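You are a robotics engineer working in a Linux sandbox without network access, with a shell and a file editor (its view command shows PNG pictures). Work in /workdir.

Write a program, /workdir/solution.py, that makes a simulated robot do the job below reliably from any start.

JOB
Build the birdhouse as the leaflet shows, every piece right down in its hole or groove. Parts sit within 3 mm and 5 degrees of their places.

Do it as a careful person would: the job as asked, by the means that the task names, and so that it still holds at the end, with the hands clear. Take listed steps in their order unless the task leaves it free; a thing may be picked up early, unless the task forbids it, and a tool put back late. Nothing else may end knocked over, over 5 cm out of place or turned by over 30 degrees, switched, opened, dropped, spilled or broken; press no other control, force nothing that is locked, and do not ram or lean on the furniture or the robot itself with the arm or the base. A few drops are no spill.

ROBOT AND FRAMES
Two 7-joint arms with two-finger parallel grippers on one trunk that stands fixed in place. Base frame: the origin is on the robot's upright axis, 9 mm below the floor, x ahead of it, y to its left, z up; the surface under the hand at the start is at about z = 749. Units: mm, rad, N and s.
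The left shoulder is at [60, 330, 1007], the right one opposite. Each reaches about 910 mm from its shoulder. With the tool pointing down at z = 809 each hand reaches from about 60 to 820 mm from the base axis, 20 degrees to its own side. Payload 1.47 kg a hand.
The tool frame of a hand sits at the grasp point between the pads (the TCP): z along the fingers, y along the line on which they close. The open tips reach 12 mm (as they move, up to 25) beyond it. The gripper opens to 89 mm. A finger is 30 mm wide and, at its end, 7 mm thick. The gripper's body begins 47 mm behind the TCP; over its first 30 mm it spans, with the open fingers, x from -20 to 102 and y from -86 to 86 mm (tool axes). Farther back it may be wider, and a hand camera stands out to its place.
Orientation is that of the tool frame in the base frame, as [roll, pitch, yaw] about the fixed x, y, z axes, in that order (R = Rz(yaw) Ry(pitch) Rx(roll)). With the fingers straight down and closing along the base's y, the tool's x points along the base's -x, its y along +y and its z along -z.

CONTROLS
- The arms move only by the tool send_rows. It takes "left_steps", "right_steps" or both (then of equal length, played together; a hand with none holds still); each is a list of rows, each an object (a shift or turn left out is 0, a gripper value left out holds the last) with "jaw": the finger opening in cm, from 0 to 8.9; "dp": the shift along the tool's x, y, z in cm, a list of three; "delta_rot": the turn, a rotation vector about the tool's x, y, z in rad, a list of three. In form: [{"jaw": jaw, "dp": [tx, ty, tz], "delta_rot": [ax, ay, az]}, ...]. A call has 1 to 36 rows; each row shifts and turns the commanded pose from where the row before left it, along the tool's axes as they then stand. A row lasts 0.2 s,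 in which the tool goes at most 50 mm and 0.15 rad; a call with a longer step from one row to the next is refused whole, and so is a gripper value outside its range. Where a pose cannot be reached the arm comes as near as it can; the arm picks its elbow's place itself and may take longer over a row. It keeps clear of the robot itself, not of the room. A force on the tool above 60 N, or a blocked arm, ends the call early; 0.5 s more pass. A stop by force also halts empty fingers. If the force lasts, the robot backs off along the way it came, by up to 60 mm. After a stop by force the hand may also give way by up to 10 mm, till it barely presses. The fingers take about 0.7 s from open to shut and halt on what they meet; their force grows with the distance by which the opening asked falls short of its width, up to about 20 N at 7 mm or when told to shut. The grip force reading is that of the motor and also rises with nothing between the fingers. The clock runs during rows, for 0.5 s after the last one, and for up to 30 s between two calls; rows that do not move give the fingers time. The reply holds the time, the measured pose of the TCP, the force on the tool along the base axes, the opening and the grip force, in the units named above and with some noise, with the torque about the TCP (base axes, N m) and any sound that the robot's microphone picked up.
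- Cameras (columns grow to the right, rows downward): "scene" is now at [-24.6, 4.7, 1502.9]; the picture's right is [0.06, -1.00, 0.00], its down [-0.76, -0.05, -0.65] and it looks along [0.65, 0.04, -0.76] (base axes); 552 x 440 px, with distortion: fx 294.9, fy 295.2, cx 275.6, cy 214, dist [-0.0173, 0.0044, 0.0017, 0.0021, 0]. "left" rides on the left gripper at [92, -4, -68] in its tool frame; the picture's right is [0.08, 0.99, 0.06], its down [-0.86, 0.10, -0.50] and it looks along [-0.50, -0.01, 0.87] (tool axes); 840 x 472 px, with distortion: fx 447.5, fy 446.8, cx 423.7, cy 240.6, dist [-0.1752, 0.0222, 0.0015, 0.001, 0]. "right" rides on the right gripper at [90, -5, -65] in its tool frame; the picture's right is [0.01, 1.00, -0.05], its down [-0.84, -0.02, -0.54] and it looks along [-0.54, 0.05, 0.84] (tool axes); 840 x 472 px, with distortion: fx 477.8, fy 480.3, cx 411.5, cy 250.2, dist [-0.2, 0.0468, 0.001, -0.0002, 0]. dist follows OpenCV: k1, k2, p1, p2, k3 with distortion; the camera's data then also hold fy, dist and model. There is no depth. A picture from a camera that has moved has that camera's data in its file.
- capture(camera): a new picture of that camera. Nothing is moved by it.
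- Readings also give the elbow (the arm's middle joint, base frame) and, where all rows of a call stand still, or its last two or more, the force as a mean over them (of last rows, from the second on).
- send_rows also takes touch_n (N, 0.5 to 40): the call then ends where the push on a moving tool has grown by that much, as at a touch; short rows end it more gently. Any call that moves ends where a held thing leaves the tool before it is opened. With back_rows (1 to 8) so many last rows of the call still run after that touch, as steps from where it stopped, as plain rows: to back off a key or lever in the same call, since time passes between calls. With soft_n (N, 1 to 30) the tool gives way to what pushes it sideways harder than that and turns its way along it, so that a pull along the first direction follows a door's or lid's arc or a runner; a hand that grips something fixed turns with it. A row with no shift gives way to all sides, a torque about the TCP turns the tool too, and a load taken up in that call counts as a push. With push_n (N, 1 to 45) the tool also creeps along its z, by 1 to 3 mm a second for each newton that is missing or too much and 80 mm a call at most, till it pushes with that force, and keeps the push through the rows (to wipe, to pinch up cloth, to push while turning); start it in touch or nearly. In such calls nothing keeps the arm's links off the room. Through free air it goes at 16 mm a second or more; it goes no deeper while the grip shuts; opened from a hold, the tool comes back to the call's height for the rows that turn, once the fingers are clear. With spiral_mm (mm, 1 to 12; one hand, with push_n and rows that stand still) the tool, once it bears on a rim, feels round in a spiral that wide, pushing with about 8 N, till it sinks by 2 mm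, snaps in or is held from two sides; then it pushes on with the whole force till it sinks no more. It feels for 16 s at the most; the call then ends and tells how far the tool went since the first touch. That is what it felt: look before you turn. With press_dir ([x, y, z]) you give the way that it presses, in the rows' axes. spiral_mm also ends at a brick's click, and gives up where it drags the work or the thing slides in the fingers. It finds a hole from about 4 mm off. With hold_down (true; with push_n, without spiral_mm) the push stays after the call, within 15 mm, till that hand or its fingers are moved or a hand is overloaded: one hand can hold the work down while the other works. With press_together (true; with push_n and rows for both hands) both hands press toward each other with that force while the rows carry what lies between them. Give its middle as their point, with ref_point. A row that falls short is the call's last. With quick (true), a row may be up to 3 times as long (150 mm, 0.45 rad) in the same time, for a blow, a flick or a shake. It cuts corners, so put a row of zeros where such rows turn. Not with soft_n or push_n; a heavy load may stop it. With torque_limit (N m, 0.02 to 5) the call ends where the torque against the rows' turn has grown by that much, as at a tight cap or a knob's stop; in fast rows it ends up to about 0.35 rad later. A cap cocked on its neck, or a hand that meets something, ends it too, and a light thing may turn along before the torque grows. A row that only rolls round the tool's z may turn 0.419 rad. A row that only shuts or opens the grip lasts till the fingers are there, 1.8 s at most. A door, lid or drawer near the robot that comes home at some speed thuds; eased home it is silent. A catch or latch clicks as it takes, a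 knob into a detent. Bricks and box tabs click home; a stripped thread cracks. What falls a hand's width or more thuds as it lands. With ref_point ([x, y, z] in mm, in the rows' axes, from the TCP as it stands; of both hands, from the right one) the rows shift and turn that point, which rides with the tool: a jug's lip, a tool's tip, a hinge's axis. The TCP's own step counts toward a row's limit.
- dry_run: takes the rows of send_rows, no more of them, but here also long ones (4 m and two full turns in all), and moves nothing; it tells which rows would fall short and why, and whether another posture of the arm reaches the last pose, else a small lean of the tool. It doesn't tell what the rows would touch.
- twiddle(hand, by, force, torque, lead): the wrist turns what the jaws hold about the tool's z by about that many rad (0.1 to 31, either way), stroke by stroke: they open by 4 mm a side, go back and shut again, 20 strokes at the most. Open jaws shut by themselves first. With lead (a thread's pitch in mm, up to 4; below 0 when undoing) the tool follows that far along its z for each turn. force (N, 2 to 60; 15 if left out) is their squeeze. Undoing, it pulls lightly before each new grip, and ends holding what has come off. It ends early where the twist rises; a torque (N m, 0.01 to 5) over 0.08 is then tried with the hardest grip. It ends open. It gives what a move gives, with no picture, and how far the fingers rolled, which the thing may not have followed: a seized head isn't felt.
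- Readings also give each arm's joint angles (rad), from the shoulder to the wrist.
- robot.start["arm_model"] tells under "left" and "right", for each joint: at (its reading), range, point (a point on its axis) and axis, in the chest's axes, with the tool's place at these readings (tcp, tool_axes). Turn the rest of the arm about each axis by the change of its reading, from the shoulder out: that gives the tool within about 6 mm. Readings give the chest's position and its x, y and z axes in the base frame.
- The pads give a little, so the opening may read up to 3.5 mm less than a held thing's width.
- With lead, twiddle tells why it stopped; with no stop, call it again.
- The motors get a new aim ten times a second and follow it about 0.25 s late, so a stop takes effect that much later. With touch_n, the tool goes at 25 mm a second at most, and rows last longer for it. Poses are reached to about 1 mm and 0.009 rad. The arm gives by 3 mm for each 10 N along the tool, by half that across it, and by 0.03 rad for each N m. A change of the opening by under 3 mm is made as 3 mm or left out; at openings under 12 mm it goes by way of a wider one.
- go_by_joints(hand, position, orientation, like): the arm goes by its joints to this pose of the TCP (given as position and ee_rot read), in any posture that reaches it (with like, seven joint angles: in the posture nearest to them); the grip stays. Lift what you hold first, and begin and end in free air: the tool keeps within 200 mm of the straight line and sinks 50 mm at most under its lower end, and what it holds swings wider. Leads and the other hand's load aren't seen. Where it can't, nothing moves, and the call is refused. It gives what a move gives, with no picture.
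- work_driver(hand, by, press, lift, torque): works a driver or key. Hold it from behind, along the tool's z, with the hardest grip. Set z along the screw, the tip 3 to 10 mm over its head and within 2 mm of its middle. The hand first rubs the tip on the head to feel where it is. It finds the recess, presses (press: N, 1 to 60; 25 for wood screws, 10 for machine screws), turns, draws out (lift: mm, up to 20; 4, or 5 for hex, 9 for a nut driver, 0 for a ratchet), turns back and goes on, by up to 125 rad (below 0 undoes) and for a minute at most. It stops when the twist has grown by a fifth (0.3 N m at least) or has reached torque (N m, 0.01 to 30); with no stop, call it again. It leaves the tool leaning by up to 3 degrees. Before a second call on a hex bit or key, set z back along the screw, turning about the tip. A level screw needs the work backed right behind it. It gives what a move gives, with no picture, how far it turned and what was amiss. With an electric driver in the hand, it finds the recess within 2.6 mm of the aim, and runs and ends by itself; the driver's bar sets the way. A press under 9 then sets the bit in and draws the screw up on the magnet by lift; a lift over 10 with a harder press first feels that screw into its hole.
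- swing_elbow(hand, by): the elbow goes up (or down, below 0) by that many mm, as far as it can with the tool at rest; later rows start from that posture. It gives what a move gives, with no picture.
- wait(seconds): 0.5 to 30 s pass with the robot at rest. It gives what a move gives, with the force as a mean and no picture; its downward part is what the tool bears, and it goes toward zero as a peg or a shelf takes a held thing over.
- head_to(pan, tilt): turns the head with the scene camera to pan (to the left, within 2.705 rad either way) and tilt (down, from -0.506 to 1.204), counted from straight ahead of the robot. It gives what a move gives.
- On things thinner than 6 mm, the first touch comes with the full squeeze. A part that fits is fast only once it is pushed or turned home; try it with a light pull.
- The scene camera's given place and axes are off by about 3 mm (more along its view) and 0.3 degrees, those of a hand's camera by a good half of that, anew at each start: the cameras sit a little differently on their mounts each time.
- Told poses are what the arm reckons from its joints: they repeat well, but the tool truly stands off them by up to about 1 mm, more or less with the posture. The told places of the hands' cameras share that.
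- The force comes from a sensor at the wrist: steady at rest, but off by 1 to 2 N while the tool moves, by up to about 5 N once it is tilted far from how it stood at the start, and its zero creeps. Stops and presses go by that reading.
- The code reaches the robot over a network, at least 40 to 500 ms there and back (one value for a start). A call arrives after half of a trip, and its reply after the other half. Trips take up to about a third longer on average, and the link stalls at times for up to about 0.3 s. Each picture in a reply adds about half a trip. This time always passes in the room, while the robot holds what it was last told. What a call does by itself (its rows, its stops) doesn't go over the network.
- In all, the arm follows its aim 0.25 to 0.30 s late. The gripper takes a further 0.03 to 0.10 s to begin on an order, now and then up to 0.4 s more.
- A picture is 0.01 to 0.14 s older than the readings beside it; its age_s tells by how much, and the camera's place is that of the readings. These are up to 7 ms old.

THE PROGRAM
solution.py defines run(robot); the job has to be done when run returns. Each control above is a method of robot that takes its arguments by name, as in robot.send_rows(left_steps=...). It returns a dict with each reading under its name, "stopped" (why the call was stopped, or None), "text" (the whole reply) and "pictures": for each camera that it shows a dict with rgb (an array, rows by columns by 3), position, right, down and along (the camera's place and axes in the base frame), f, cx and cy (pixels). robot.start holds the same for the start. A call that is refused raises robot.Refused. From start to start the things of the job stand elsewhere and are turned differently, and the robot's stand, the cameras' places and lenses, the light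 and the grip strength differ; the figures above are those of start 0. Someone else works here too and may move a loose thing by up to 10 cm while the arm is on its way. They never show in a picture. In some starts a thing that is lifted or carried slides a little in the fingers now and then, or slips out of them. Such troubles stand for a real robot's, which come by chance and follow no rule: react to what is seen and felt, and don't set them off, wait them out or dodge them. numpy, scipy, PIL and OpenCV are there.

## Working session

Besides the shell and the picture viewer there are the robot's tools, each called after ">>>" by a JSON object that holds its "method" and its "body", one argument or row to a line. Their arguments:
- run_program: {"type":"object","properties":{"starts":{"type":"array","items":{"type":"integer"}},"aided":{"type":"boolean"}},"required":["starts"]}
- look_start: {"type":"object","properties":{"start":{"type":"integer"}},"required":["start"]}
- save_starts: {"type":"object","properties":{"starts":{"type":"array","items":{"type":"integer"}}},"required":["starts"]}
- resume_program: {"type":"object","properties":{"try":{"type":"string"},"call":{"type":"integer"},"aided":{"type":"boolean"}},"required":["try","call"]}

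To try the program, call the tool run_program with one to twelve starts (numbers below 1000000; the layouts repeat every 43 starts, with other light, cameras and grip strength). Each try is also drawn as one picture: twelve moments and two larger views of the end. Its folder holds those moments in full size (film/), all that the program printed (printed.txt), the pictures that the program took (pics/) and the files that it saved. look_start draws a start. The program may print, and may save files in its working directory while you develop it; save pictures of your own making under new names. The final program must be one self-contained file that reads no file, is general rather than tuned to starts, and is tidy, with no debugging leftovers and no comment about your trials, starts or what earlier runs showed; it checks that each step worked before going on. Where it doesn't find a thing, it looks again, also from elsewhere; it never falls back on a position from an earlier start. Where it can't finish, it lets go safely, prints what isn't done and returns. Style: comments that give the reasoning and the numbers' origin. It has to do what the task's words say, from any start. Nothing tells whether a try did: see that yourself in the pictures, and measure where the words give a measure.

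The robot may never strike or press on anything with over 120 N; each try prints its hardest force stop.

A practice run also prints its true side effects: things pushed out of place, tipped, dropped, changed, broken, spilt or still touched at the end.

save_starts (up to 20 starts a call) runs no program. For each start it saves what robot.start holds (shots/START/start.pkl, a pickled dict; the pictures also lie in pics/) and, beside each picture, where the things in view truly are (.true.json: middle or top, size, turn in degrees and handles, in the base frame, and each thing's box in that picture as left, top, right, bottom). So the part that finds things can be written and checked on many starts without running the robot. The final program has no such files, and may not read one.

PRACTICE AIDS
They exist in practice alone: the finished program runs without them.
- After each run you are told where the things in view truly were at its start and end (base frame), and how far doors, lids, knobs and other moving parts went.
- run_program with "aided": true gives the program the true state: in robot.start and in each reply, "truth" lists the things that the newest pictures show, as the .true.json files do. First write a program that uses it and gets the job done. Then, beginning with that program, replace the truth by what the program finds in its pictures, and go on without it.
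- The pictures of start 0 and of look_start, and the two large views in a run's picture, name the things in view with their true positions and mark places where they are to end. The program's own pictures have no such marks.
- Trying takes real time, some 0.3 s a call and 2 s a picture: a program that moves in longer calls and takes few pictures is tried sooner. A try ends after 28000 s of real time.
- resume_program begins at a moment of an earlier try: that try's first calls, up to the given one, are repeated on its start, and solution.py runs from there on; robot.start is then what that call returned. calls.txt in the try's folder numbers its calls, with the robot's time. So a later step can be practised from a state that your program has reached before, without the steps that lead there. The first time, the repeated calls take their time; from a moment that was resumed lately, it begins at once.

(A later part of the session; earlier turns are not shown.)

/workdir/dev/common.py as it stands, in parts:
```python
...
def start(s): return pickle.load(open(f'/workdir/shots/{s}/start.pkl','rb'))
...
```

View /workdir/dev/leaflets_final.png

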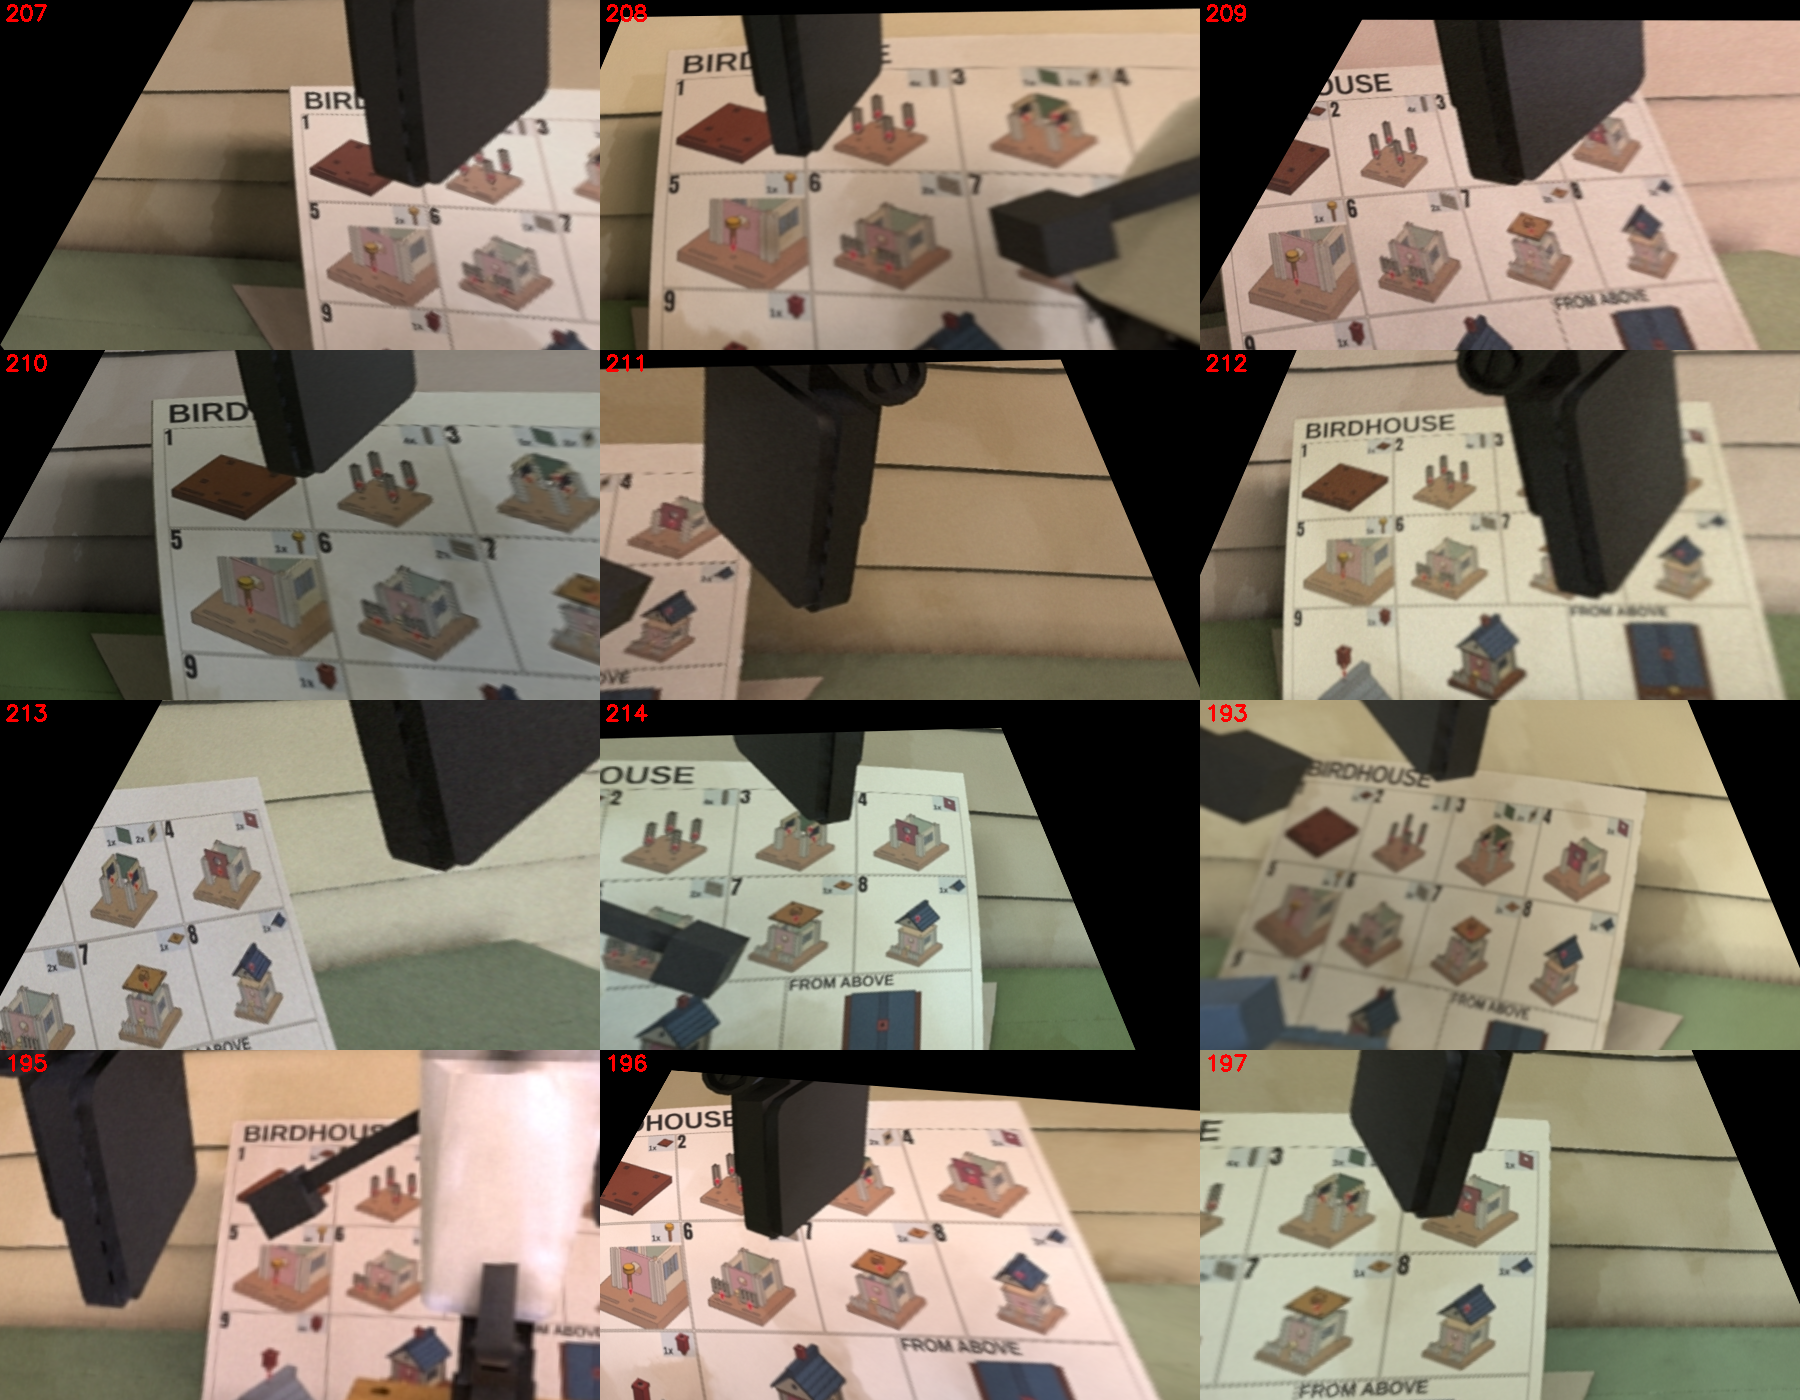

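>>> {"method": "run_program", "body": {
  "starts": [252,253,254,255,256,257,258,259]
}}

```text
start 252: the program ran to its end; ended at 921 s after 515 calls; force stops 0; side effects: none; picture: runs/047_start252/film.png
truly, at the start (base frame, mm): birdhouse floor middle [579.0, 102.0, 756.0], turned 24.0 degrees; grooved corner post middle [583.0, 487.0, 817.0], turned 98.0 degrees; grooved corner post middle [592.0, 421.0, 817.0], turned 10.0 degrees; grooved corner post middle [602.0, 355.0, 817.0], turned 100.0 degrees; grooved corner post middle [611.0, 289.0, 817.0], turned 98.0 degrees; pink door wall middle [663.0, -311.0, 804.0], turned 102.0 degrees; cream window wall middle [724.0, -166.0, 804.0], turned 102.0 degrees; green plain wall middle [635.0, -185.0, 804.0], turned 102.0 degrees; cream window wall middle [752.0, -292.0, 804.0], turned 102.0 degrees; picket fence middle [499.0, 465.0, 781.0], turned 98.0 degrees; picket fence middle [525.0, 286.0, 781.0], turned 98.0 degrees; yellow perch middle [415.0, 67.0, 773.0], turned 129.0 degrees; pine ceiling board middle [470.0, -278.0, 761.0], turned -155.0 degrees; blue roof middle [380.0, 326.0, 789.0], turned 10.0 degrees; red chimney middle [403.0, -72.0, 767.0], turned 15.0 degrees; post block middle [552.0, 381.0, 757.0], turned -82.0 degrees
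truly, at the end (base frame, mm): birdhouse floor middle [579.0, 101.0, 756.0], turned 24.0 degrees; grooved corner post middle [496.0, 153.0, 814.0], turned -66.0 degrees; grooved corner post middle [540.0, 52.0, 814.0], turned -69.0 degrees; cream window wall middle [518.0, 103.0, 816.0], turned -66.0 degrees; picket fence middle [569.0, 1.0, 779.0], turned 24.0 degrees; picket fence middle [661.0, 41.0, 779.0], turned 24.0 degrees; yellow perch middle [604.0, 44.0, 781.0], turned 114.0 degrees; blue roof middle [570.0, 126.0, 921.0], turned 24.0 degrees; red chimney middle [571.0, 126.0, 976.0], turned 24.0 degrees; post block middle [552.0, 381.0, 757.0], turned -82.0 degrees
The birdhouse is built.

start 253: the program ran to its end; ended at 877 s after 542 calls; force stops 0; side effects: none; picture: runs/047_start253/film.png
truly, at the start (base frame, mm): birdhouse floor middle [605.0, -17.0, 756.0], turned 164.0 degrees; grooved corner post middle [621.0, -241.0, 816.0], turned 70.0 degrees; grooved corner post middle [598.0, -303.0, 816.0], turned 70.0 degrees; grooved corner post middle [576.0, -365.0, 816.0], turned 70.0 degrees; grooved corner post middle [554.0, -427.0, 816.0], turned 70.0 degrees; pink door wall middle [729.0, 328.0, 804.0], turned 81.0 degrees; cream window wall middle [709.0, 202.0, 804.0], turned -99.0 degrees; green plain wall middle [640.0, 341.0, 804.0], turned 81.0 degrees; cream window wall middle [621.0, 215.0, 804.0], turned -99.0 degrees; picket fence middle [538.0, -221.0, 782.0], turned 70.0 degrees; picket fence middle [477.0, -389.0, 782.0], turned 70.0 degrees; yellow perch middle [340.0, -81.0, 773.0], turned 153.0 degrees; pine ceiling board middle [362.0, -315.0, 762.0], turned -18.0 degrees; blue roof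 middle [441.0, 276.0, 789.0], turned -4.0 degrees; red chimney middle [672.0, -268.0, 768.0], turned -39.0 degrees; wall block middle [675.0, 272.0, 757.0], turned -99.0 degrees
truly, at the end (base frame, mm): birdhouse floor middle [606.0, -17.0, 756.0], turned 164.0 degrees; grooved corner post middle [531.0, -80.0, 814.0], turned -16.0 degrees; grooved corner post middle [561.0, 26.0, 814.0], turned 74.0 degrees; grooved corner post middle [666.0, -4.0, 814.0], turned 76.0 degrees; pink door wall middle [614.0, 10.0, 816.0], turned -16.0 degrees; cream window wall middle [546.0, -27.0, 816.0], turned -106.0 degrees; picket fence middle [677.0, 52.0, 780.0], turned -16.0 degrees; picket fence middle [582.0, 80.0, 780.0], turned 164.0 degrees; yellow perch middle [622.0, 43.0, 781.0], turned -158.0 degrees; pine ceiling board middle [600.0, -42.0, 883.0], turned -16.0 degrees; blue roof middle [600.0, -43.0, 919.0], turned -16.0 degrees; red chimney middle [601.0, -42.0, 974.0], turned -15.0 degrees; post block middle [545.0, -319.0, 757.0], turned -110.0 degrees
The birdhouse is built.

start 254: the program ran to its end; ended at 1048 s after 560 calls; force stops 0; side effects: none; picture: runs/047_start254/film.png
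truly, at the start (base frame, mm): birdhouse floor middle [492.0, 112.0, 746.0], turned -168.0 degrees; grooved corner post middle [596.0, 500.0, 807.0], turned 98.0 degrees; grooved corner post middle [606.0, 434.0, 807.0], turned 98.0 degrees; grooved corner post middle [615.0, 369.0, 807.0], turned 98.0 degrees; grooved corner post middle [625.0, 303.0, 807.0], turned 98.0 degrees; pink door wall middle [558.0, -67.0, 794.0], turned -90.0 degrees; cream window wall middle [648.0, -66.0, 794.0], turned 90.0 degrees; green plain wall middle [559.0, -195.0, 794.0], turned -90.0 degrees; cream window wall middle [649.0, -195.0, 794.0], turned 90.0 degrees; picket fence middle [513.0, 479.0, 772.0], turned 98.0 degrees; picket fence middle [539.0, 300.0, 772.0], turned 98.0 degrees; yellow perch middle [640.0, 148.0, 763.0], turned 99.0 degrees; pine ceiling board middle [434.0, -130.0, 751.0], turned -173.0 degrees; blue roof middle [358.0, 360.0, 779.0], turned -89.0 degrees; red chimney middle [358.0, -17.0, 757.0], turned -84.0 degrees; wall block middle [604.0, -131.0, 747.0], turned -90.0 degrees
truly, at the end (base frame, mm): birdhouse floor middle [492.0, 111.0, 746.0], turned -168.0 degrees; grooved corner post middle [432.0, 128.0, 805.0], turned -167.0 degrees; grooved corner post middle [456.0, 20.0, 805.0], turned 102.0 degrees; cream window wall middle [445.0, 73.0, 806.0], turned 103.0 degrees; picket fence middle [523.0, 207.0, 770.0], turned -168.0 degrees; picket fence middle [425.0, 186.0, 770.0], turned -168.0 degrees; yellow perch middle [479.0, 173.0, 771.0], turned -100.0 degrees; blue roof middle [500.0, 85.0, 911.0], turned -167.0 degrees; red chimney middle [500.0, 86.0, 965.0], turned 13.0 degrees; post block middle [566.0, 395.0, 747.0],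 turned -82.0 degrees
the ceiling isn't where it was; trying again
The birdhouse is built.

start 255: the program ran to its end; ended at 887 s after 526 calls; force stops 0; side effects: none; picture: runs/047_start255/film.png
truly, at the start (base frame, mm): birdhouse floor middle [535.0, 20.0, 746.0], turned 77.0 degrees; grooved corner post middle [766.0, 437.0, 810.0], turned 85.0 degrees; grooved corner post middle [760.0, 368.0, 810.0], turned 85.0 degrees; grooved corner post middle [753.0, 299.0, 810.0], turned 85.0 degrees; grooved corner post middle [747.0, 230.0, 810.0], turned 85.0 degrees; pink door wall middle [768.0, -170.0, 797.0], turned 88.0 degrees; cream window wall middle [674.0, -166.0, 797.0], turned 88.0 degrees; green plain wall middle [763.0, -304.0, 797.0], turned 88.0 degrees; cream window wall middle [668.0, -300.0, 797.0], turned 88.0 degrees; picket fence middle [676.0, 436.0, 773.0], turned 85.0 degrees; picket fence middle [659.0, 247.0, 773.0], turned 85.0 degrees; yellow perch middle [638.0, -459.0, 764.0], turned 157.0 degrees; pine ceiling board middle [482.0, -239.0, 752.0], turned 168.0 degrees; blue roof middle [484.0, 345.0, 781.0], turned 45.0 degrees; red chimney middle [587.0, -382.0, 758.0], turned -92.0 degrees; post block middle [709.0, 338.0, 747.0], turned -95.0 degrees
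truly, at the end (base frame, mm): birdhouse floor middle [534.0, 20.0, 746.0], turned 78.0 degrees; grooved corner post middle [439.0, -19.0, 808.0], turned -13.0 degrees; grooved corner post middle [463.0, 94.0, 808.0], turned 171.0 degrees; green plain wall middle [452.0, 38.0, 809.0], turned 78.0 degrees; cream window wall middle [496.0, -31.0, 809.0], turned -12.0 degrees; pine ceiling board middle [509.0, 25.0, 880.0], turned -102.0 degrees; blue roof middle [509.0, 25.0, 919.0], turned 78.0 degrees; red chimney middle [509.0, 26.0, 976.0], turned -12.0 degrees
The birdhouse is built.

start 256: the program ran to its end; ended at 1607 s after 815 calls; force stops 0; side effects: house chimney on the floor; picture: runs/047_start256/film.png
truly, at the start (base frame, mm): birdhouse floor middle [451.0, 149.0, 752.0], turned 29.0 degrees; grooved corner post middle [641.0, -4.0, 814.0], turned 109.0 degrees; grooved corner post middle [662.0, -67.0, 814.0], turned 108.0 degrees; grooved corner post middle [683.0, -130.0, 814.0], turned 109.0 degrees; grooved corner post middle [704.0, -193.0, 814.0], turned 109.0 degrees; pink door wall middle [287.0, 502.0, 801.0], turned -98.0 degrees; cream window wall middle [270.0, 374.0, 801.0], turned 82.0 degrees; green plain wall middle [360.0, 361.0, 801.0], turned 82.0 degrees; cream window wall middle [377.0, 489.0, 801.0], turned -98.0 degrees; picket fence middle [562.0, -39.0, 778.0], turned 109.0 degrees; picket fence middle [620.0, -212.0, 778.0], turned 109.0 degrees; yellow perch middle [824.0, -41.0, 770.0], turned -69.0 degrees; pine ceiling board middle [450.0, -104.0, 758.0], turned 119.0 degrees; blue roof middle [536.0, 467.0, 786.0], turned -2.0 degrees; red chimney middle [451.0, -229.0, 764.0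], turned 104.0 degrees; wall block middle [324.0, 431.0, 754.0], turned 82.0 degrees
truly, at the end (base frame, mm): birdhouse floor middle [451.0, 149.0, 752.0], turned 29.0 degrees; grooved corner post middle [461.0, 247.0, 812.0], turned 29.0 degrees; grooved corner post middle [364.0, 194.0, 812.0], turned -151.0 degrees; grooved corner post middle [417.0, 97.0, 812.0], turned 28.0 degrees; grooved corner post middle [514.0, 150.0, 812.0], turned -151.0 degrees; pink door wall middle [466.0, 123.0, 813.0], turned -152.0 degrees; cream window wall middle [391.0, 146.0, 813.0], turned -62.0 degrees; cream window wall middle [488.0, 198.0, 813.0], turned 118.0 degrees; picket fence middle [538.0, 96.0, 776.0], turned 29.0 degrees; picket fence middle [449.0, 48.0, 776.0], turned 29.0 degrees; yellow perch middle [482.0, 94.0, 778.0], turned 46.0 degrees; pine ceiling board middle [440.0, 171.0, 881.0], turned 119.0 degrees; blue roof middle [440.0, 171.0, 918.0], turned -151.0 degrees; red chimney middle [258.0, -635.0, 13.0], turned 155.0 degrees; wall block middle [324.0, 431.0, 754.0], turned 82.0 degrees
the post slipped out of the fingers; trying again
the post slipped out of the fingers; trying again
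the post slipped out of the fingers; trying again
the chimney slipped out of the fingers; trying again
Stopped, as the chimney isn't to be seen. Not built in: chimney.

start 257: the program ran to its end; ended at 883 s after 530 calls; force stops 0; side effects: none; picture: runs/047_start257/film.png
truly, at the start (base frame, mm): birdhouse floor middle [600.0, 25.0, 742.0], turned 16.0 degrees; grooved corner post middle [690.0, -108.0, 798.0], turned 133.0 degrees; grooved corner post middle [733.0, -153.0, 798.0], turned 133.0 degrees; grooved corner post middle [775.0, -199.0, 798.0], turned 133.0 degrees; grooved corner post middle [817.0, -244.0, 798.0], turned 133.0 degrees; pink door wall middle [610.0, 305.0, 787.0], turned 104.0 degrees; cream window wall middle [581.0, 422.0, 787.0], turned 104.0 degrees; green plain wall middle [692.0, 326.0, 787.0], turned 104.0 degrees; cream window wall middle [664.0, 442.0, 787.0], turned 104.0 degrees; picket fence middle [638.0, -169.0, 766.0], turned 133.0 degrees; picket fence middle [753.0, -292.0, 766.0], turned 133.0 degrees; yellow perch middle [808.0, -404.0, 758.0], turned -155.0 degrees; pine ceiling board middle [530.0, -251.0, 747.0], turned 124.0 degrees; blue roof middle [491.0, 230.0, 773.0], turned -79.0 degrees; red chimney middle [674.0, -313.0, 752.0], turned 38.0 degrees; wall block middle [637.0, 374.0, 742.0], turned -76.0 degrees
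truly, at the end (base frame, mm): birdhouse floor middle [601.0, 25.0, 742.0], turned 16.0 degrees; grooved corner post middle [629.0, 112.0, 797.0], turned -165.0 degrees; grooved corner post middle [530.0, 83.0, 797.0], turned -74.0 degrees; grooved corner post middle [559.0, -16.0, 797.0], turned 106.0 degrees; green plain wall middle [580.0, 97.0, 798.0], turned -164.0 degrees; cream window wall middle [545.0, 33.0, 798.0], turned 106.0 degrees; picket fence middle [578.0, -67.0, 764.0], turned 16.0 degrees; pine ceiling board middle [595.0, 48.0, 861.0], turned 107.0 degrees; blue roof middle [596.0, 47.0, 896.0], turned -163.0 degrees; red chimney middle [596.0, 47.0, 947.0], turned 17.0 degrees
The birdhouse is built.

start 258: the program ran to its end; ended at 957 s after 577 calls; force stops 0; side effects: none; picture: runs/047_start258/film.png
truly, at the start (base frame, mm): birdhouse floor middle [609.0, 4.0, 760.0], turned -107.0 degrees; grooved corner post middle [697.0, -204.0, 818.0], turned 107.0 degrees; grooved corner post middle [715.0, -264.0, 818.0], turned 107.0 degrees; grooved corner post middle [734.0, -325.0, 818.0], turned -161.0 degrees; grooved corner post middle [753.0, -385.0, 818.0], turned 107.0 degrees; pink door wall middle [616.0, 374.0, 806.0], turned 105.0 degrees; cream window wall middle [647.0, 256.0, 806.0], turned 105.0 degrees; green plain wall middle [730.0, 277.0, 806.0], turned 105.0 degrees; cream window wall middle [699.0, 396.0, 806.0], turned 105.0 degrees; picket fence middle [622.0, -236.0, 784.0], turned 107.0 degrees; picket fence middle [673.0, -401.0, 784.0], turned 107.0 degrees; yellow perch middle [821.0, -414.0, 776.0], turned -172.0 degrees; pine ceiling board middle [519.0, -285.0, 765.0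], turned 109.0 degrees; blue roof middle [487.0, 237.0, 791.0], turned 99.0 degrees; red chimney middle [802.0, -331.0, 771.0], turned 8.0 degrees; post block middle [684.0, -307.0, 761.0], turned -73.0 degrees
truly, at the end (base frame, mm): birdhouse floor middle [609.0, 3.0, 760.0], turned -108.0 degrees; grooved corner post middle [699.0, 31.0, 816.0], turned -108.0 degrees; grooved corner post middle [566.0, -38.0, 816.0], turned -15.0 degrees; grooved corner post middle [598.0, 63.0, 816.0], turned 162.0 degrees; pink door wall middle [582.0, 13.0, 817.0], turned 73.0 degrees; cream window wall middle [648.0, 47.0, 817.0], turned 162.0 degrees; picket fence middle [515.0, -17.0, 782.0], turned -108.0 degrees; picket fence middle [544.0, 74.0, 782.0], turned -108.0 degrees; yellow perch middle [552.0, 21.0, 784.0], turned -179.0 degrees; pine ceiling board middle [632.0, -3.0, 882.0], turned 162.0 degrees; blue roof middle [633.0, -2.0, 917.0], turned 72.0 degrees; red chimney middle [633.0, -2.0, 969.0], turned 72.0 degrees
the ceiling doesn't go in; trying again
The birdhouse is built.

start 259: the program ran to its end; ended at 1019 s after 544 calls; force stops 0; side effects: none; picture: runs/047_start259/film.png
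truly, at the start (base frame, mm): birdhouse floor middle [503.0, 20.0, 760.0], turned 13.0 degrees; grooved corner post middle [680.0, -228.0, 824.0], turned 86.0 degrees; grooved corner post middle [675.0, -297.0, 824.0], turned 86.0 degrees; grooved corner post middle [671.0, -366.0, 824.0], turned 86.0 degrees; grooved corner post middle [666.0, -435.0, 824.0], turned 86.0 degrees; pink door wall middle [661.0, 368.0, 811.0], turned 78.0 degrees; cream window wall middle [569.0, 388.0, 811.0], turned 78.0 degrees; green plain wall middle [632.0, 237.0, 811.0], turned 78.0 degrees; cream window wall middle [540.0, 257.0, 811.0], turned 78.0 degrees; picket fence middle [591.0, -231.0, 787.0], turned 86.0 degrees; picket fence middle [578.0, -419.0, 787.0], turned 86.0 degrees; yellow perch middle [443.0, -383.0, 778.0], turned -6.0 degrees; pine ceiling board middle [448.0, -240.0, 766.0], turned -103.0 degrees; blue roof middle [413.0, 291.0, 795.0], turned -111.0 degrees; red chimney middle [501.0, -439.0, 773.0], turned -108.0 degrees; post block middle [626.0, -328.0, 761.0], turned -94.0 degrees
truly, at the end (base frame, mm): birdhouse floor middle [503.0, 21.0, 760.0], turned 13.0 degrees; grooved corner post middle [541.0, 116.0, 822.0], turned 14.0 degrees; grooved corner post middle [428.0, 90.0, 822.0], turned 102.0 degrees; grooved corner post middle [454.0, -22.0, 822.0], turned 102.0 degrees; pink door wall middle [511.0, -10.0, 824.0], turned 13.0 degrees; green plain wall middle [485.0, 102.0, 824.0], turned 13.0 degrees; cream window wall middle [442.0, 34.0, 824.0], turned -77.0 degrees; picket fence middle [473.0, -80.0, 785.0], turned 13.0 degrees; pine ceiling board middle [498.0, 47.0, 894.0], turned -77.0 degrees; blue roof middle [500.0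, 46.0, 932.0], turned -167.0 degrees; red chimney middle [500.0, 46.0, 990.0], turned -77.0 degrees; wall block middle [600.0, 313.0, 761.0], turned -102.0 degrees
The birdhouse is built.
```

```bash
cd /workdir/runs/047_start256; ls; ls film; wc -l calls.txt; grep -nE 'left the|slip|thud' calls.txt | cut -c1-300 | head; sed -n '735,790p' calls.txt | cut -c1-220
```

```text
calls.txt
film
film.png
pics
printed.txt
solution.py
00_0s.png
01_66s.png
02_111s.png
03_221s.png
04_296s.png
05_468s.png
06_618s.png
07_892s.png
08_1050s.png
09_1306s.png
10_1447s.png
11_1607s.png
815 calls.txt
735 1423.1 s dry_run
736 1426.6 s send_rows
737 1428.0 s go_by_joints
738 1429.7 s send_rows
739 1429.7 s capture
740 1430.7 s dry_run
741 1438.1 s send_rows
742 1439.3 s go_by_joints
743 1441.3 s send_rows
744 1441.4 s capture
745 1446.7 s send_rows
746 1446.8 s capture
747 1461.6 s send_rows
748 1462.8 s send_rows
749 1462.9 s dry_run
750 1463.9 s send_rows
751 1465.7 s send_rows
752 1465.8 s capture
753 1468.2 s send_rows
754 1468.3 s capture
755 1470.4 s send_rows
756 1470.5 s capture
757 1472.4 s send_rows
758 1472.5 s capture
759 1474.2 s send_rows
760 1474.4 s capture
761 1476.5 s send_rows
762 1477.8 s go_by_joints
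763 1477.9 s capture
764 1481.0 s send_rows
765 1481.0 s capture
766 1484.1 s send_rows
767 1484.2 s capture
768 1486.9 s send_rows
769 1488.3 s go_by_joints
770 1489.9 s send_rows
771 1490.0 s capture
772 1492.5 s send_rows
773 1492.6 s capture
774 1494.7 s send_rows
775 1494.8 s capture
776 1496.7 s send_rows
777 1496.8 s capture
778 1498.5 s send_rows
779 1498.5 s capture
780 1500.7 s send_rows
781 1502.0 s go_by_joints
782 1502.1 s capture
783 1504.5 s send_rows
784 1504.6 s capture
785 1507.1 s send_rows
786 1507.2 s capture
787 1509.9 s send_rows
788 1511.3 s go_by_joints
789 1511.4 s capture
790 1542.6 s send_rows
```

View /workdir/runs/047_start256/film.png

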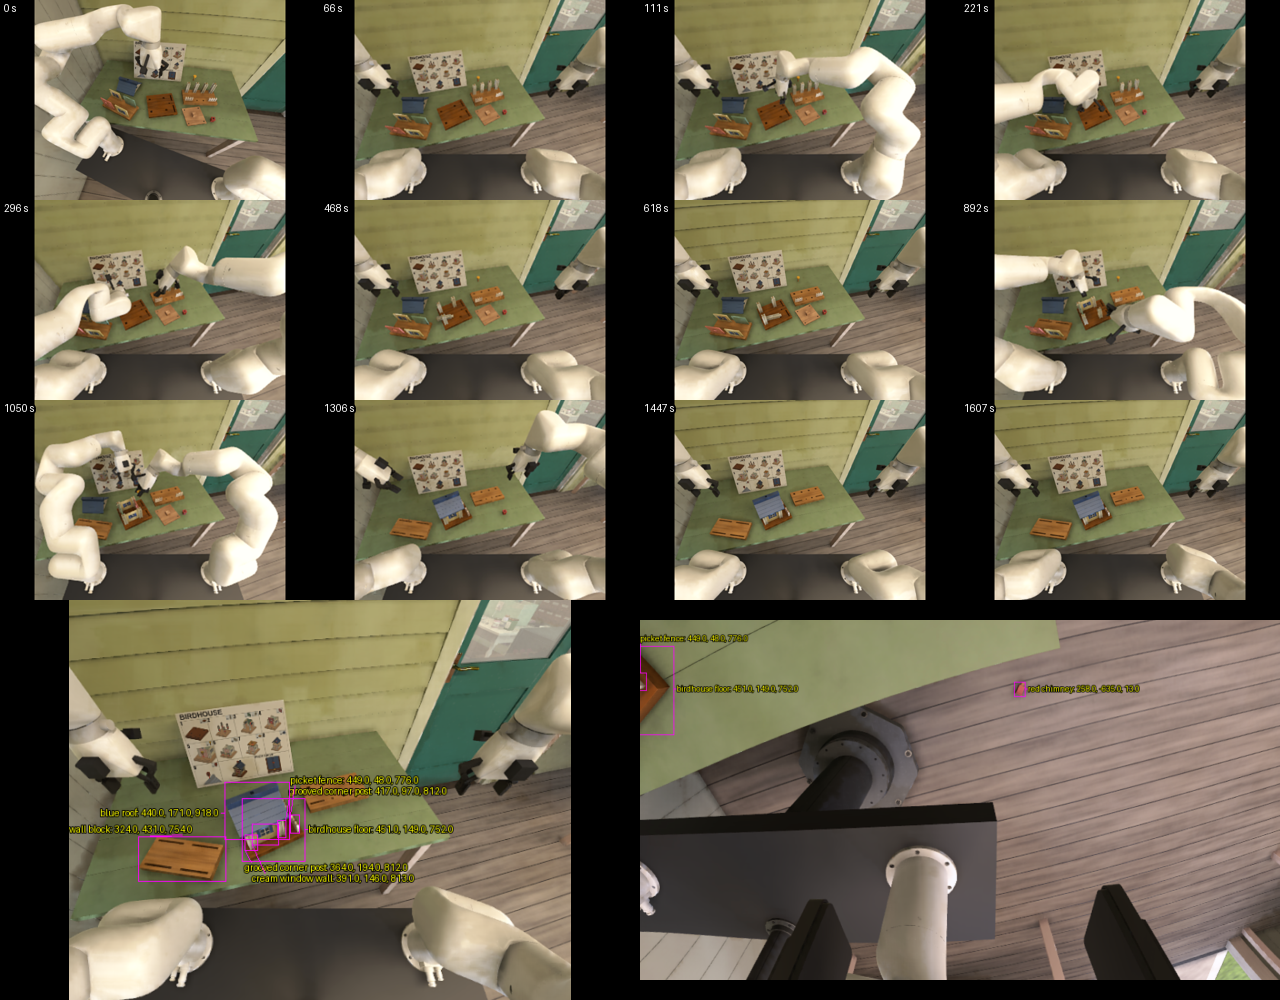

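```bash
cd /workdir/runs/047_start256; sed -n '680,735p' calls.txt | tr '\n' ';'; ls pics | grep png | tail -75 | head -45 | tr '\n' ' '
```

```text
680 1288.1 s capture;681 1289.5 s dry_run;682 1296.1 s send_rows;683 1297.0 s send_rows;684 1298.6 s send_rows;685 1305.7 s send_rows;686 1305.8 s dry_run;687 1314.0 s send_rows;688 1315.4 s send_rows;689 1315.5 s capture;690 1315.7 s dry_run;691 1320.7 s send_rows;692 1320.8 s capture;693 1321.0 s dry_run;694 1323.5 s send_rows;695 1324.7 s send_rows;696 1325.9 s send_rows;697 1329.2 s send_rows;698 1334.0 s send_rows;699 1334.1 s dry_run;700 1336.0 s send_rows;701 1339.4 s send_rows;702 1340.1 s dry_run;703 1346.0 s send_rows;704 1347.9 s send_rows;705 1348.0 s capture;706 1348.8 s dry_run;707 1356.5 s send_rows;708 1358.6 s send_rows;709 1358.7 s capture;710 1363.3 s send_rows;711 1364.7 s go_by_joints;712 1365.3 s dry_run;713 1368.9 s send_rows;714 1370.5 s send_rows;715 1372.2 s send_rows;716 1372.2 s capture;717 1373.0 s dry_run;718 1379.4 s send_rows;719 1380.2 s send_rows;720 1380.3 s capture;721 1386.3 s send_rows;722 1386.3 s capture;723 1398.6 s send_rows;724 1399.9 s send_rows;725 1400.5 s dry_run;726 1403.9 s send_rows;727 1406.2 s send_rows;728 1406.2 s capture;729 1407.0 s dry_run;730 1413.6 s send_rows;731 1415.0 s go_by_joints;732 1416.4 s send_rows;733 1416.5 s capture;734 1422.5 s send_rows;735 1423.1 s dry_run;592_right.png 602_left.png 605_left.png 615_left.png 616_right.png 618_left.png 619_right.png 621_left.png 622_right.png 625_left.png 626_right.png 635_right.png 638_right.png 647_right.png 648_left.png 652_right.png 653_left.png 658_right.png 659_left.png 662_left.png 663_right.png 673_left.png 676_left.png 684_left.png 685_right.png 689_left.png 690_right.png 694_left.png 695_right.png 698_left.png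 699_right.png 704_left.png 707_left.png 715_left.png 716_right.png 720_left.png 721_right.png 725_left.png 726_right.png 729_left.png 730_right.png 740_right.png 743_right.png 756_left.png 760_left.png 
```

```bash
cd /workdir/runs/047_start256/pics; python - <<'EOF'
import cv2,numpy as np
n=['729_left','730_right','740_right','743_right','756_left','760_left']
t=[cv2.imread(x+'.png') for x in n]
cv2.imwrite('/workdir/dev/m256.png',np.vstack([np.hstack(t[i:i+2]) for i in (0,2,4)]))
EOF
cat 740_right.json 743_right.json; cat /workdir/dev/resume_tail.py; cat /workdir/dev/debug_tail.py
```

```text
{"position": [527.2, -211.8, 1012.0], "right": [0.1795, -0.9837, 0.0086], "down": [-0.9187, -0.1646, 0.3588], "along": [-0.3517, -0.0723, -0.9334], "f": 407.2, "cx": 425.5, "cy": 245.2, "fy": 408.0, "dist": [-0.1732, 0.0346, -0.0014, 0.0003, 0], "model": "radial", "age_s": 0.021}{"position": [527.1, -210.8, 906.0], "right": [0.2056, -0.9785, 0.0171], "down": [-0.9135, -0.1856, 0.3619], "along": [-0.351, -0.09, -0.9321], "f": 407.2, "cx": 425.5, "cy": 245.2, "fy": 408.0, "dist": [-0.1732, 0.0346, -0.0014, 0.0003, 0], "model": "radial", "age_s": 0.051}# practice only: take the builder's state over from an earlier try
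_survey = Builder.survey
def _resume(self):
    o = self.robot.start
    if o["time"] < 1: return _survey(self)
    R = pickle.load(open("/workdir/dev/resume.pkl", "rb"))
    key = min(R, key=lambda k: abs(R[k]["time"] - o["time"]) + 10 * norm(R[k]["at"] - np.r_[o["left_position"], o["right_position"], o["left_joint angles"]]))
    r = R[key]; d = r["snap"]; S = self.scene; debug("RESUMED", key, o["time"], r["time"])
    S.z, S.scale, S.tints = d["z"], d["scale"], d["tints"]; S.table = Thing("table", d["table"][0], 1, Shape([box(*2 * d["table"][1][:2], S.z - 1, S.z)]))
    S.things = [Thing(*x[:3]) for x in d["things"]]; S.base = {S.things[a]: S.things[b] for a, b in d["base"].items()}
    self.rig.mounts.update(r["mounts"]); self.rig.lenses = r["lenses"]; F = S.one("floor")
    for t in S.group(F)[1:]:
        self.seats[t] = inv(F.T) @ min((like for p in STEPS[t.kind][1] for like in likenesses(t, F.seat(*p))), key=lambda T: norm(t.at(T).corners - t.corners).max())
    S.things = [t for t in S.things if t in S.base or t.corners[:, 2].min() < S.z + 60]
    self.resumed = True
Builder.survey = _resume


import pickle, traceback, time
FOREARM.made = ("forearm", 0)
def _tag(fn, name):
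    def f(o):
        s = fn(o); s.made = (name, o); return s
    return f
hand_shape = _tag(hand_shape, "hand"); bulk_shape = _tag(bulk_shape, "bulk")
PICS, CALLS = [], []
_init = View.__init__
def _view(self, picture, *a, **k):
    _init(self, picture, *a, **k); self.number = picture.get("number"); self.first = self.T.copy()
View.__init__ = _view
_LAST = {}
def _truth(things):
    for t in things:
        if any(w in t["name"] for w in ("floor", "block", "leaflet")):
            c = np.array(t["centre"]); o = _LAST.setdefault(t["name"], c)
            if norm(c - o) > 4: debug("   TRUTH MOVED", t["name"], c - o); _LAST[t["name"]] = c
class Recorder:
    def __init__(self, robot): self.r = robot; self.start = robot.start; self.Refused = robot.Refused
    def __getattr__(self, name):
        def call(**k):
            try: out = getattr(self.r, name)(**k)
            except self.r.Refused as e:
                debug("REFUSED", name, str(e)[:300]); CALLS.append((name, k, str(e), len(LOG))); raise
            if name == "capture" and out.get("truth"): _truth(out["truth"])
            if "sound" in out.get("text", "") or "thud" in out.get("text", ""): debug("   HEARD", [l for l in out["text"].split("\n") if "sound" in l or "thud" in l])
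            for p in (out.get("pictures") or {}).values():
                p["number"] = len(PICS); PICS.append({**p, "rgb": cv2.imencode(".png", p["rgb"])[1]})
            CALLS.append((name, k, {**out, "pictures": {c: p["number"] for c, p in (out.get("pictures") or {}).items()}}, len(LOG)))
            return out
        return call
_run = run
def run(robot):
    t = time.process_time()
    try: _run(Recorder(robot))
    except Exception:
        debug(traceback.format_exc()); print(LOG[-1][-200:])
    open("log.txt", "w").write("\n".join(LOG) + "\n")
    pickle.dump(dict(pics=PICS, calls=CALLS, snaps=SNAPS, start={k: v for k, v in robot.start.items() if k != "pictures"}), open("rec.pkl", "wb"))
    print("cpu %.0f pics %d calls %d" % (time.process_time() - t, len(PICS), len(CALLS)))
View.rgb = property(lambda self: self.fine / np.float32(128))
```

View /workdir/dev/m256.png

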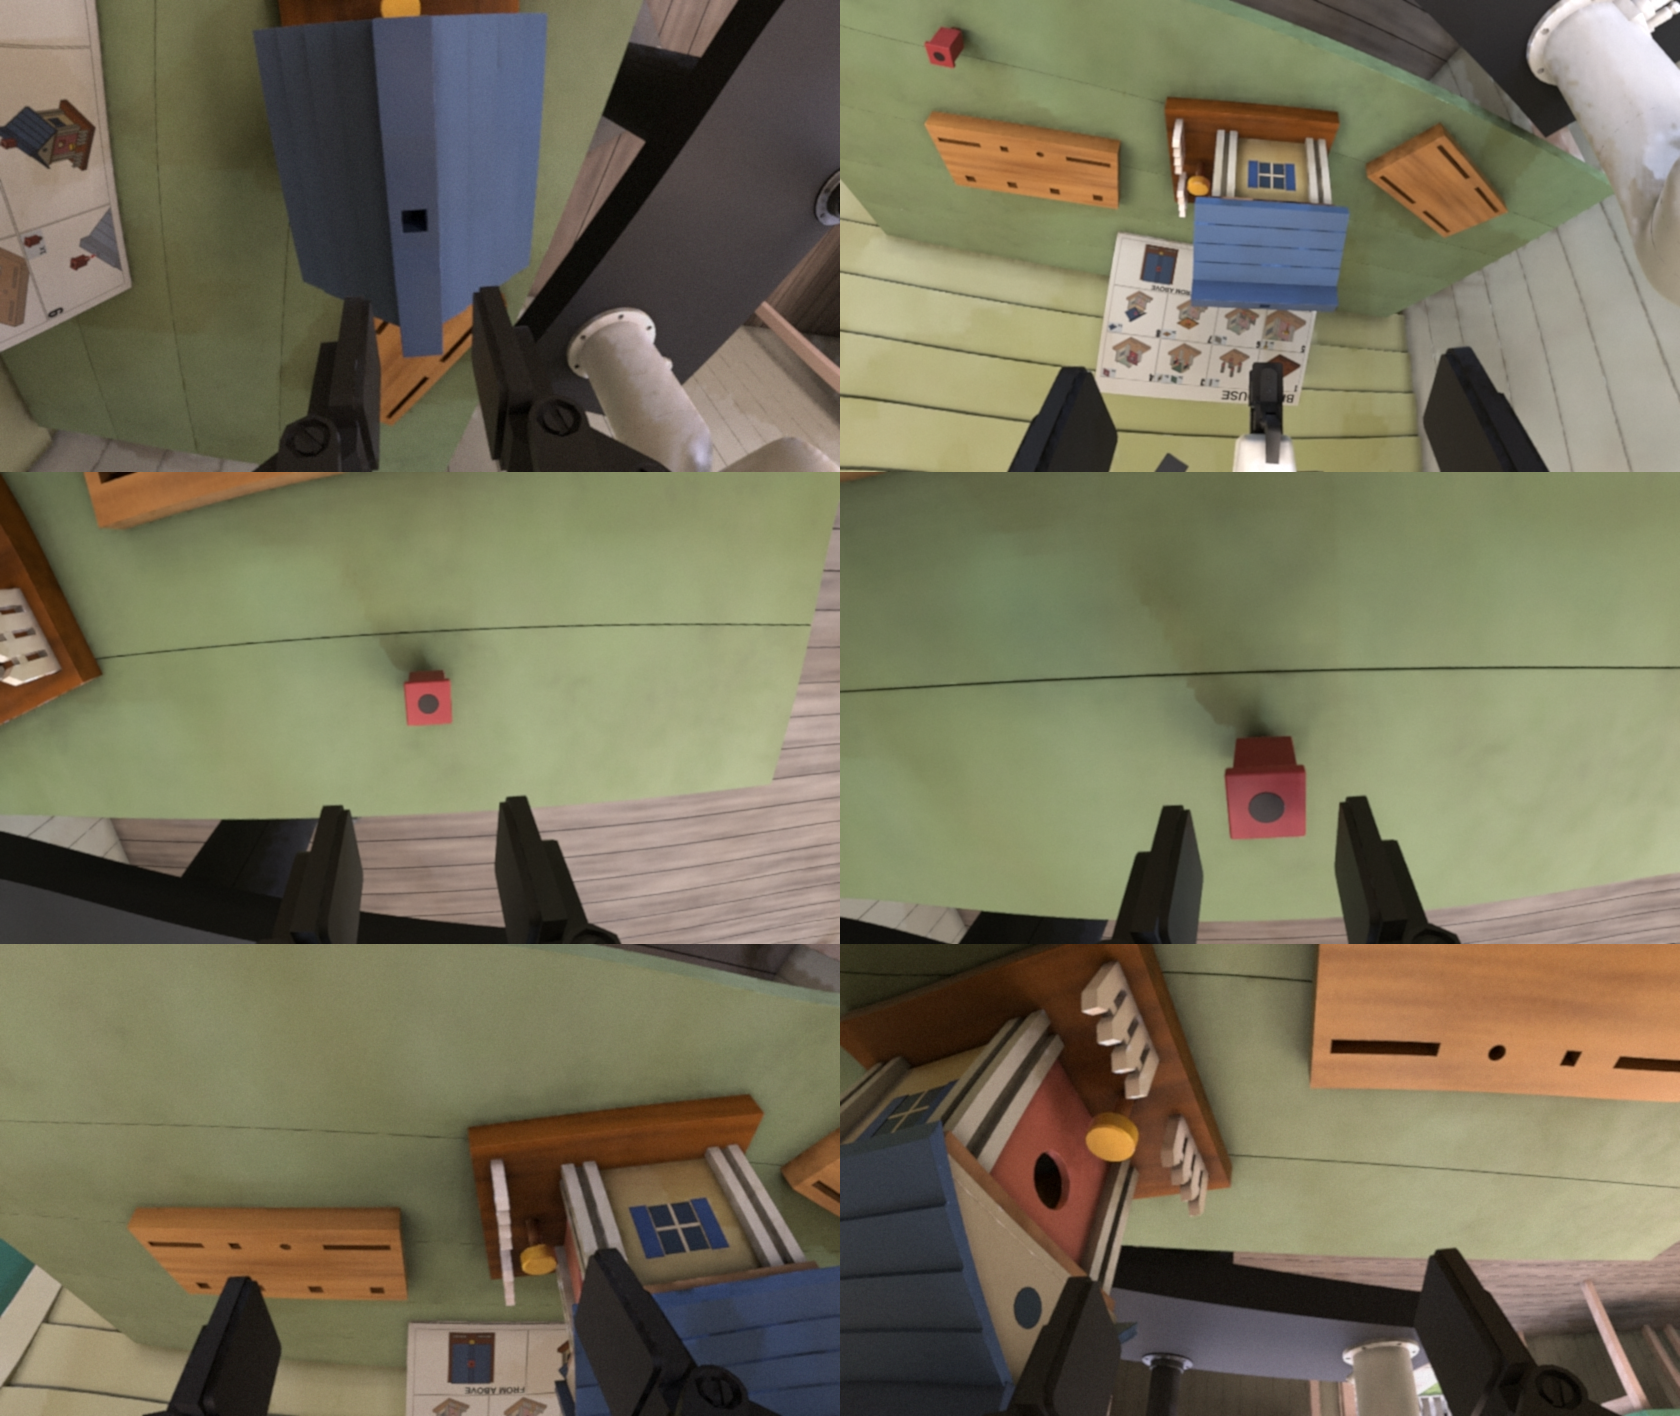

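```bash
cd /workdir; cp solution.py dev/solution_047.py; cp -r dev/src dev/src_047; grep -c "slipped" runs/*/printed.txt | grep -v ':0' | tr '\n' ' '; cat > solution.py <<'EOF'
def run(robot):
    print(robot.start["text"])
EOF
```

```text
runs/014_start19/printed.txt:1 runs/014_start37/printed.txt:1 runs/014_start4/printed.txt:1 runs/015_start10/printed.txt:1 runs/015_start11/printed.txt:1 runs/015_start14/printed.txt:1 runs/016_start21/printed.txt:6 runs/016_start22/printed.txt:6 runs/016_start23/printed.txt:5 runs/016_start24/printed.txt:6 runs/016_start25/printed.txt:7 runs/016_start26/printed.txt:8 runs/016_start27/printed.txt:7 runs/016_start28/printed.txt:2 runs/038_start138/printed.txt:4 runs/038_start139/printed.txt:5 runs/038_start141/printed.txt:4 runs/038_start145/printed.txt:5 runs/038_start150/printed.txt:4 runs/038_start157/printed.txt:4 runs/039_start151/printed.txt:4 runs/039_start152/printed.txt:8 runs/039_start153/printed.txt:1 runs/039_start154/printed.txt:3 runs/039_start155/printed.txt:5 runs/039_start156/printed.txt:2 runs/042_start158/printed.txt:4 runs/042_start160/printed.txt:1 runs/042_start164/printed.txt:1 runs/042_start165/printed.txt:1 runs/042_start166/printed.txt:1 runs/042_start167/printed.txt:1 runs/043_start155/printed.txt:5 runs/043_start156/printed.txt:1 runs/043_start166/printed.txt:1 runs/043_start167/printed.txt:3 runs/044_start209/printed.txt:1 runs/044_start212/printed.txt:2 runs/044_start213/printed.txt:1 runs/044_start214/printed.txt:1 runs/045_start188/printed.txt:1 runs/046_start201/printed.txt:1 runs/046_start203/printed.txt:1 runs/047_start256/printed.txt:4 
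```

>>> {"method": "resume_program", "body": {
  "try": "047_start256",
  "call": 697
}}

```text
start 256: the program ran to its end; ended at 1329 s after 0 calls; force stops 0; side effects: house chimney on the floor; picture: runs/048_start256/film.png
truly, at the start (base frame, mm): birdhouse floor middle [451.0, 149.0, 752.0], turned 29.0 degrees; grooved corner post middle [641.0, -4.0, 814.0], turned 109.0 degrees; grooved corner post middle [662.0, -67.0, 814.0], turned 108.0 degrees; grooved corner post middle [683.0, -130.0, 814.0], turned 109.0 degrees; grooved corner post middle [704.0, -193.0, 814.0], turned 109.0 degrees; pink door wall middle [287.0, 502.0, 801.0], turned -98.0 degrees; cream window wall middle [270.0, 374.0, 801.0], turned 82.0 degrees; green plain wall middle [360.0, 361.0, 801.0], turned 82.0 degrees; cream window wall middle [377.0, 489.0, 801.0], turned -98.0 degrees; picket fence middle [562.0, -39.0, 778.0], turned 109.0 degrees; picket fence middle [620.0, -212.0, 778.0], turned 109.0 degrees; yellow perch middle [824.0, -41.0, 770.0], turned -69.0 degrees; pine ceiling board middle [450.0, -104.0, 758.0], turned 119.0 degrees; blue roof middle [536.0, 467.0, 786.0], turned -2.0 degrees; red chimney middle [451.0, -229.0, 764.0], turned 104.0 degrees; wall block middle [324.0, 431.0, 754.0], turned 82.0 degrees
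truly, at the end (base frame, mm): birdhouse floor middle [451.0, 149.0, 752.0], turned 29.0 degrees; grooved corner post middle [461.0, 247.0, 812.0], turned 29.0 degrees; grooved corner post middle [364.0, 194.0, 812.0], turned -151.0 degrees; grooved corner post middle [417.0, 97.0, 812.0], turned 28.0 degrees; grooved corner post middle [514.0, 150.0, 812.0], turned -151.0 degrees; pink door wall middle [466.0, 123.0, 813.0], turned -152.0 degrees; cream window wall middle [391.0, 146.0, 813.0], turned -62.0 degrees; green plain wall middle [413.0, 221.0, 813.0], turned 29.0 degrees; cream window wall middle [488.0, 198.0, 813.0], turned 118.0 degrees; picket fence middle [538.0, 96.0, 776.0], turned 29.0 degrees; picket fence middle [449.0, 48.0, 776.0], turned 29.0 degrees; yellow perch middle [482.0, 94.0, 778.0], turned 46.0 degrees; pine ceiling board middle [440.0, 171.0, 881.0], turned 119.0 degrees; blue roof middle [440.0, 171.0, 918.0], turned -151.0 degrees; red chimney middle [79.0, -107.0, 158.0], turned 58.0 degrees; post block middle [629.0, -113.0, 754.0], turned -71.0 degrees
time: 1329.2
left_position: [378.0, 359.3, 1126.2]
left_ee_rot: [-3.051, 0.536, 1.93]
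left_contact_force: [0.5, 0.8, 0.5]
left_wrist_torque: [-0.07, 0.08, -0.03]
left_opening: 88.7
left_gripper_force: 0.2
left_joint angles: [-0.332, -0.485, -0.119, 2.114, 0.471, 1.648, 1.475]
left_elbow: [-28.2, 305.8, 1291.0]
right_position: [445.7, -8.7, 1059.3]
right_ee_rot: [3.136, -0.139, 0.379]
right_contact_force: [-0.2, 0.1, -0.4]
right_wrist_torque: [-0.03, -0.05, -0.01]
right_opening: 0.0
right_gripper_force: 20.8
right_joint angles: [0.387, -0.033, 0.325, 1.847, -0.044, 1.196, 0.347]
right_elbow: [91.1, -298.9, 1301.1]
right joints allow a turn about the tool's z of: [2.618, -3.316]
chest position: [0.2, -0.2, 1007.1]
chest axes: [[1.0, 0.0, 0.0], [0.0, 1.0, 0.0001], [0.0, -0.0001, 1.0]]
head pan, tilt: [-0.002, 0.899]
heard: thud, thud
stopped in row 14 (right hand): the held thing left the tool; the commanded pose is now the measured one
```

```bash
cd /workdir; cp dev/solution_047.py solution.py; for r in 008 009 010 011 012 013 014 015 044 045 046 047; do for d in runs/${r}_*; do [ -f $d/printed.txt ] && echo "$(basename $d) $(grep -E 'trying again|Stopped' $d/printed.txt | sed 's/; trying again//; s/the //g; s/ out of fingers//' | tr '\n' '|' | cut -c1-200)"; done; done | grep -E '\|' ; ls runs | cut -c1-3 | uniq -c | awk '{printf "%s:%s ", $2,$1}'
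```

```text
014_start17 Stopped, as perch isn't to be seen. Not built in: post, plain wall, window wall, door wall, perch, fence, ceiling, roof, chimney.|
014_start19 chimney slipped|
014_start30 Stopped, as chimney isn't to be seen. Not built in: post, plain wall, window wall, door wall, perch, fence, ceiling, roof, chimney.|
014_start32 Stopped, as perch isn't to be seen. Not built in: post, plain wall, window wall, door wall, perch, fence, ceiling, roof, chimney.|
014_start37 window wall slipped|Stopped, as no hand can bring window wall to its place. Not built in: window wall, door wall, perch, fence, ceiling, roof, chimney.|
014_start4 post slipped|Stopped, as door wall isn't to be seen any more. Not built in: door wall, perch, fence, ceiling, roof, chimney.|
014_start8 ceiling isn't where it was|
015_start10 post slipped|Stopped, as no hand can bring post to its place. Not built in: post, plain wall, window wall, door wall, perch, fence, ceiling, roof, chimney.|
015_start11 ceiling slipped|
015_start14 post slipped|right arm didn't get where it was sent|
015_start16 Stopped, as roof isn't to be seen. Not built in: post, plain wall, window wall, door wall, perch, fence, ceiling, roof, chimney.|
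015_start17 ceiling isn't where it was|
015_start18 left arm didn't get where it was sent|
044_start209 perch slipped|
044_start212 post slipped|post slipped|
044_start213 floor isn't where it was|floor isn't where it was|floor isn't where it was|floor isn't where it was|floor isn't where it was|floor isn't where it was|floor isn't where it was|perch slipped|floor isn't
044_start214 door wall slipped|
045_start188 chimney slipped|
046_start201 post slipped|
046_start203 post slipped|fence doesn't go in|
047_start254 ceiling isn't where it was|
047_start256 post slipped|post slipped|post slipped|chimney slipped|Stopped, as chimney isn't to be seen. Not built in: chimney.|
047_start258 ceiling doesn't go in|
002:1 005:1 006:1 007:1 008:12 009:4 010:4 011:6 012:6 013:1 014:10 015:12 016:8 017:1 018:1 019:1 020:1 021:1 022:1 023:1 024:1 025:1 026:1 027:1 028:1 029:1 030:1 031:1 032:1 033:1 034:1 035:1 036:1 037:8 038:6 039:6 040:1 041:1 042:6 043:4 044:8 045:4 046:9 047:8 048:1 
```

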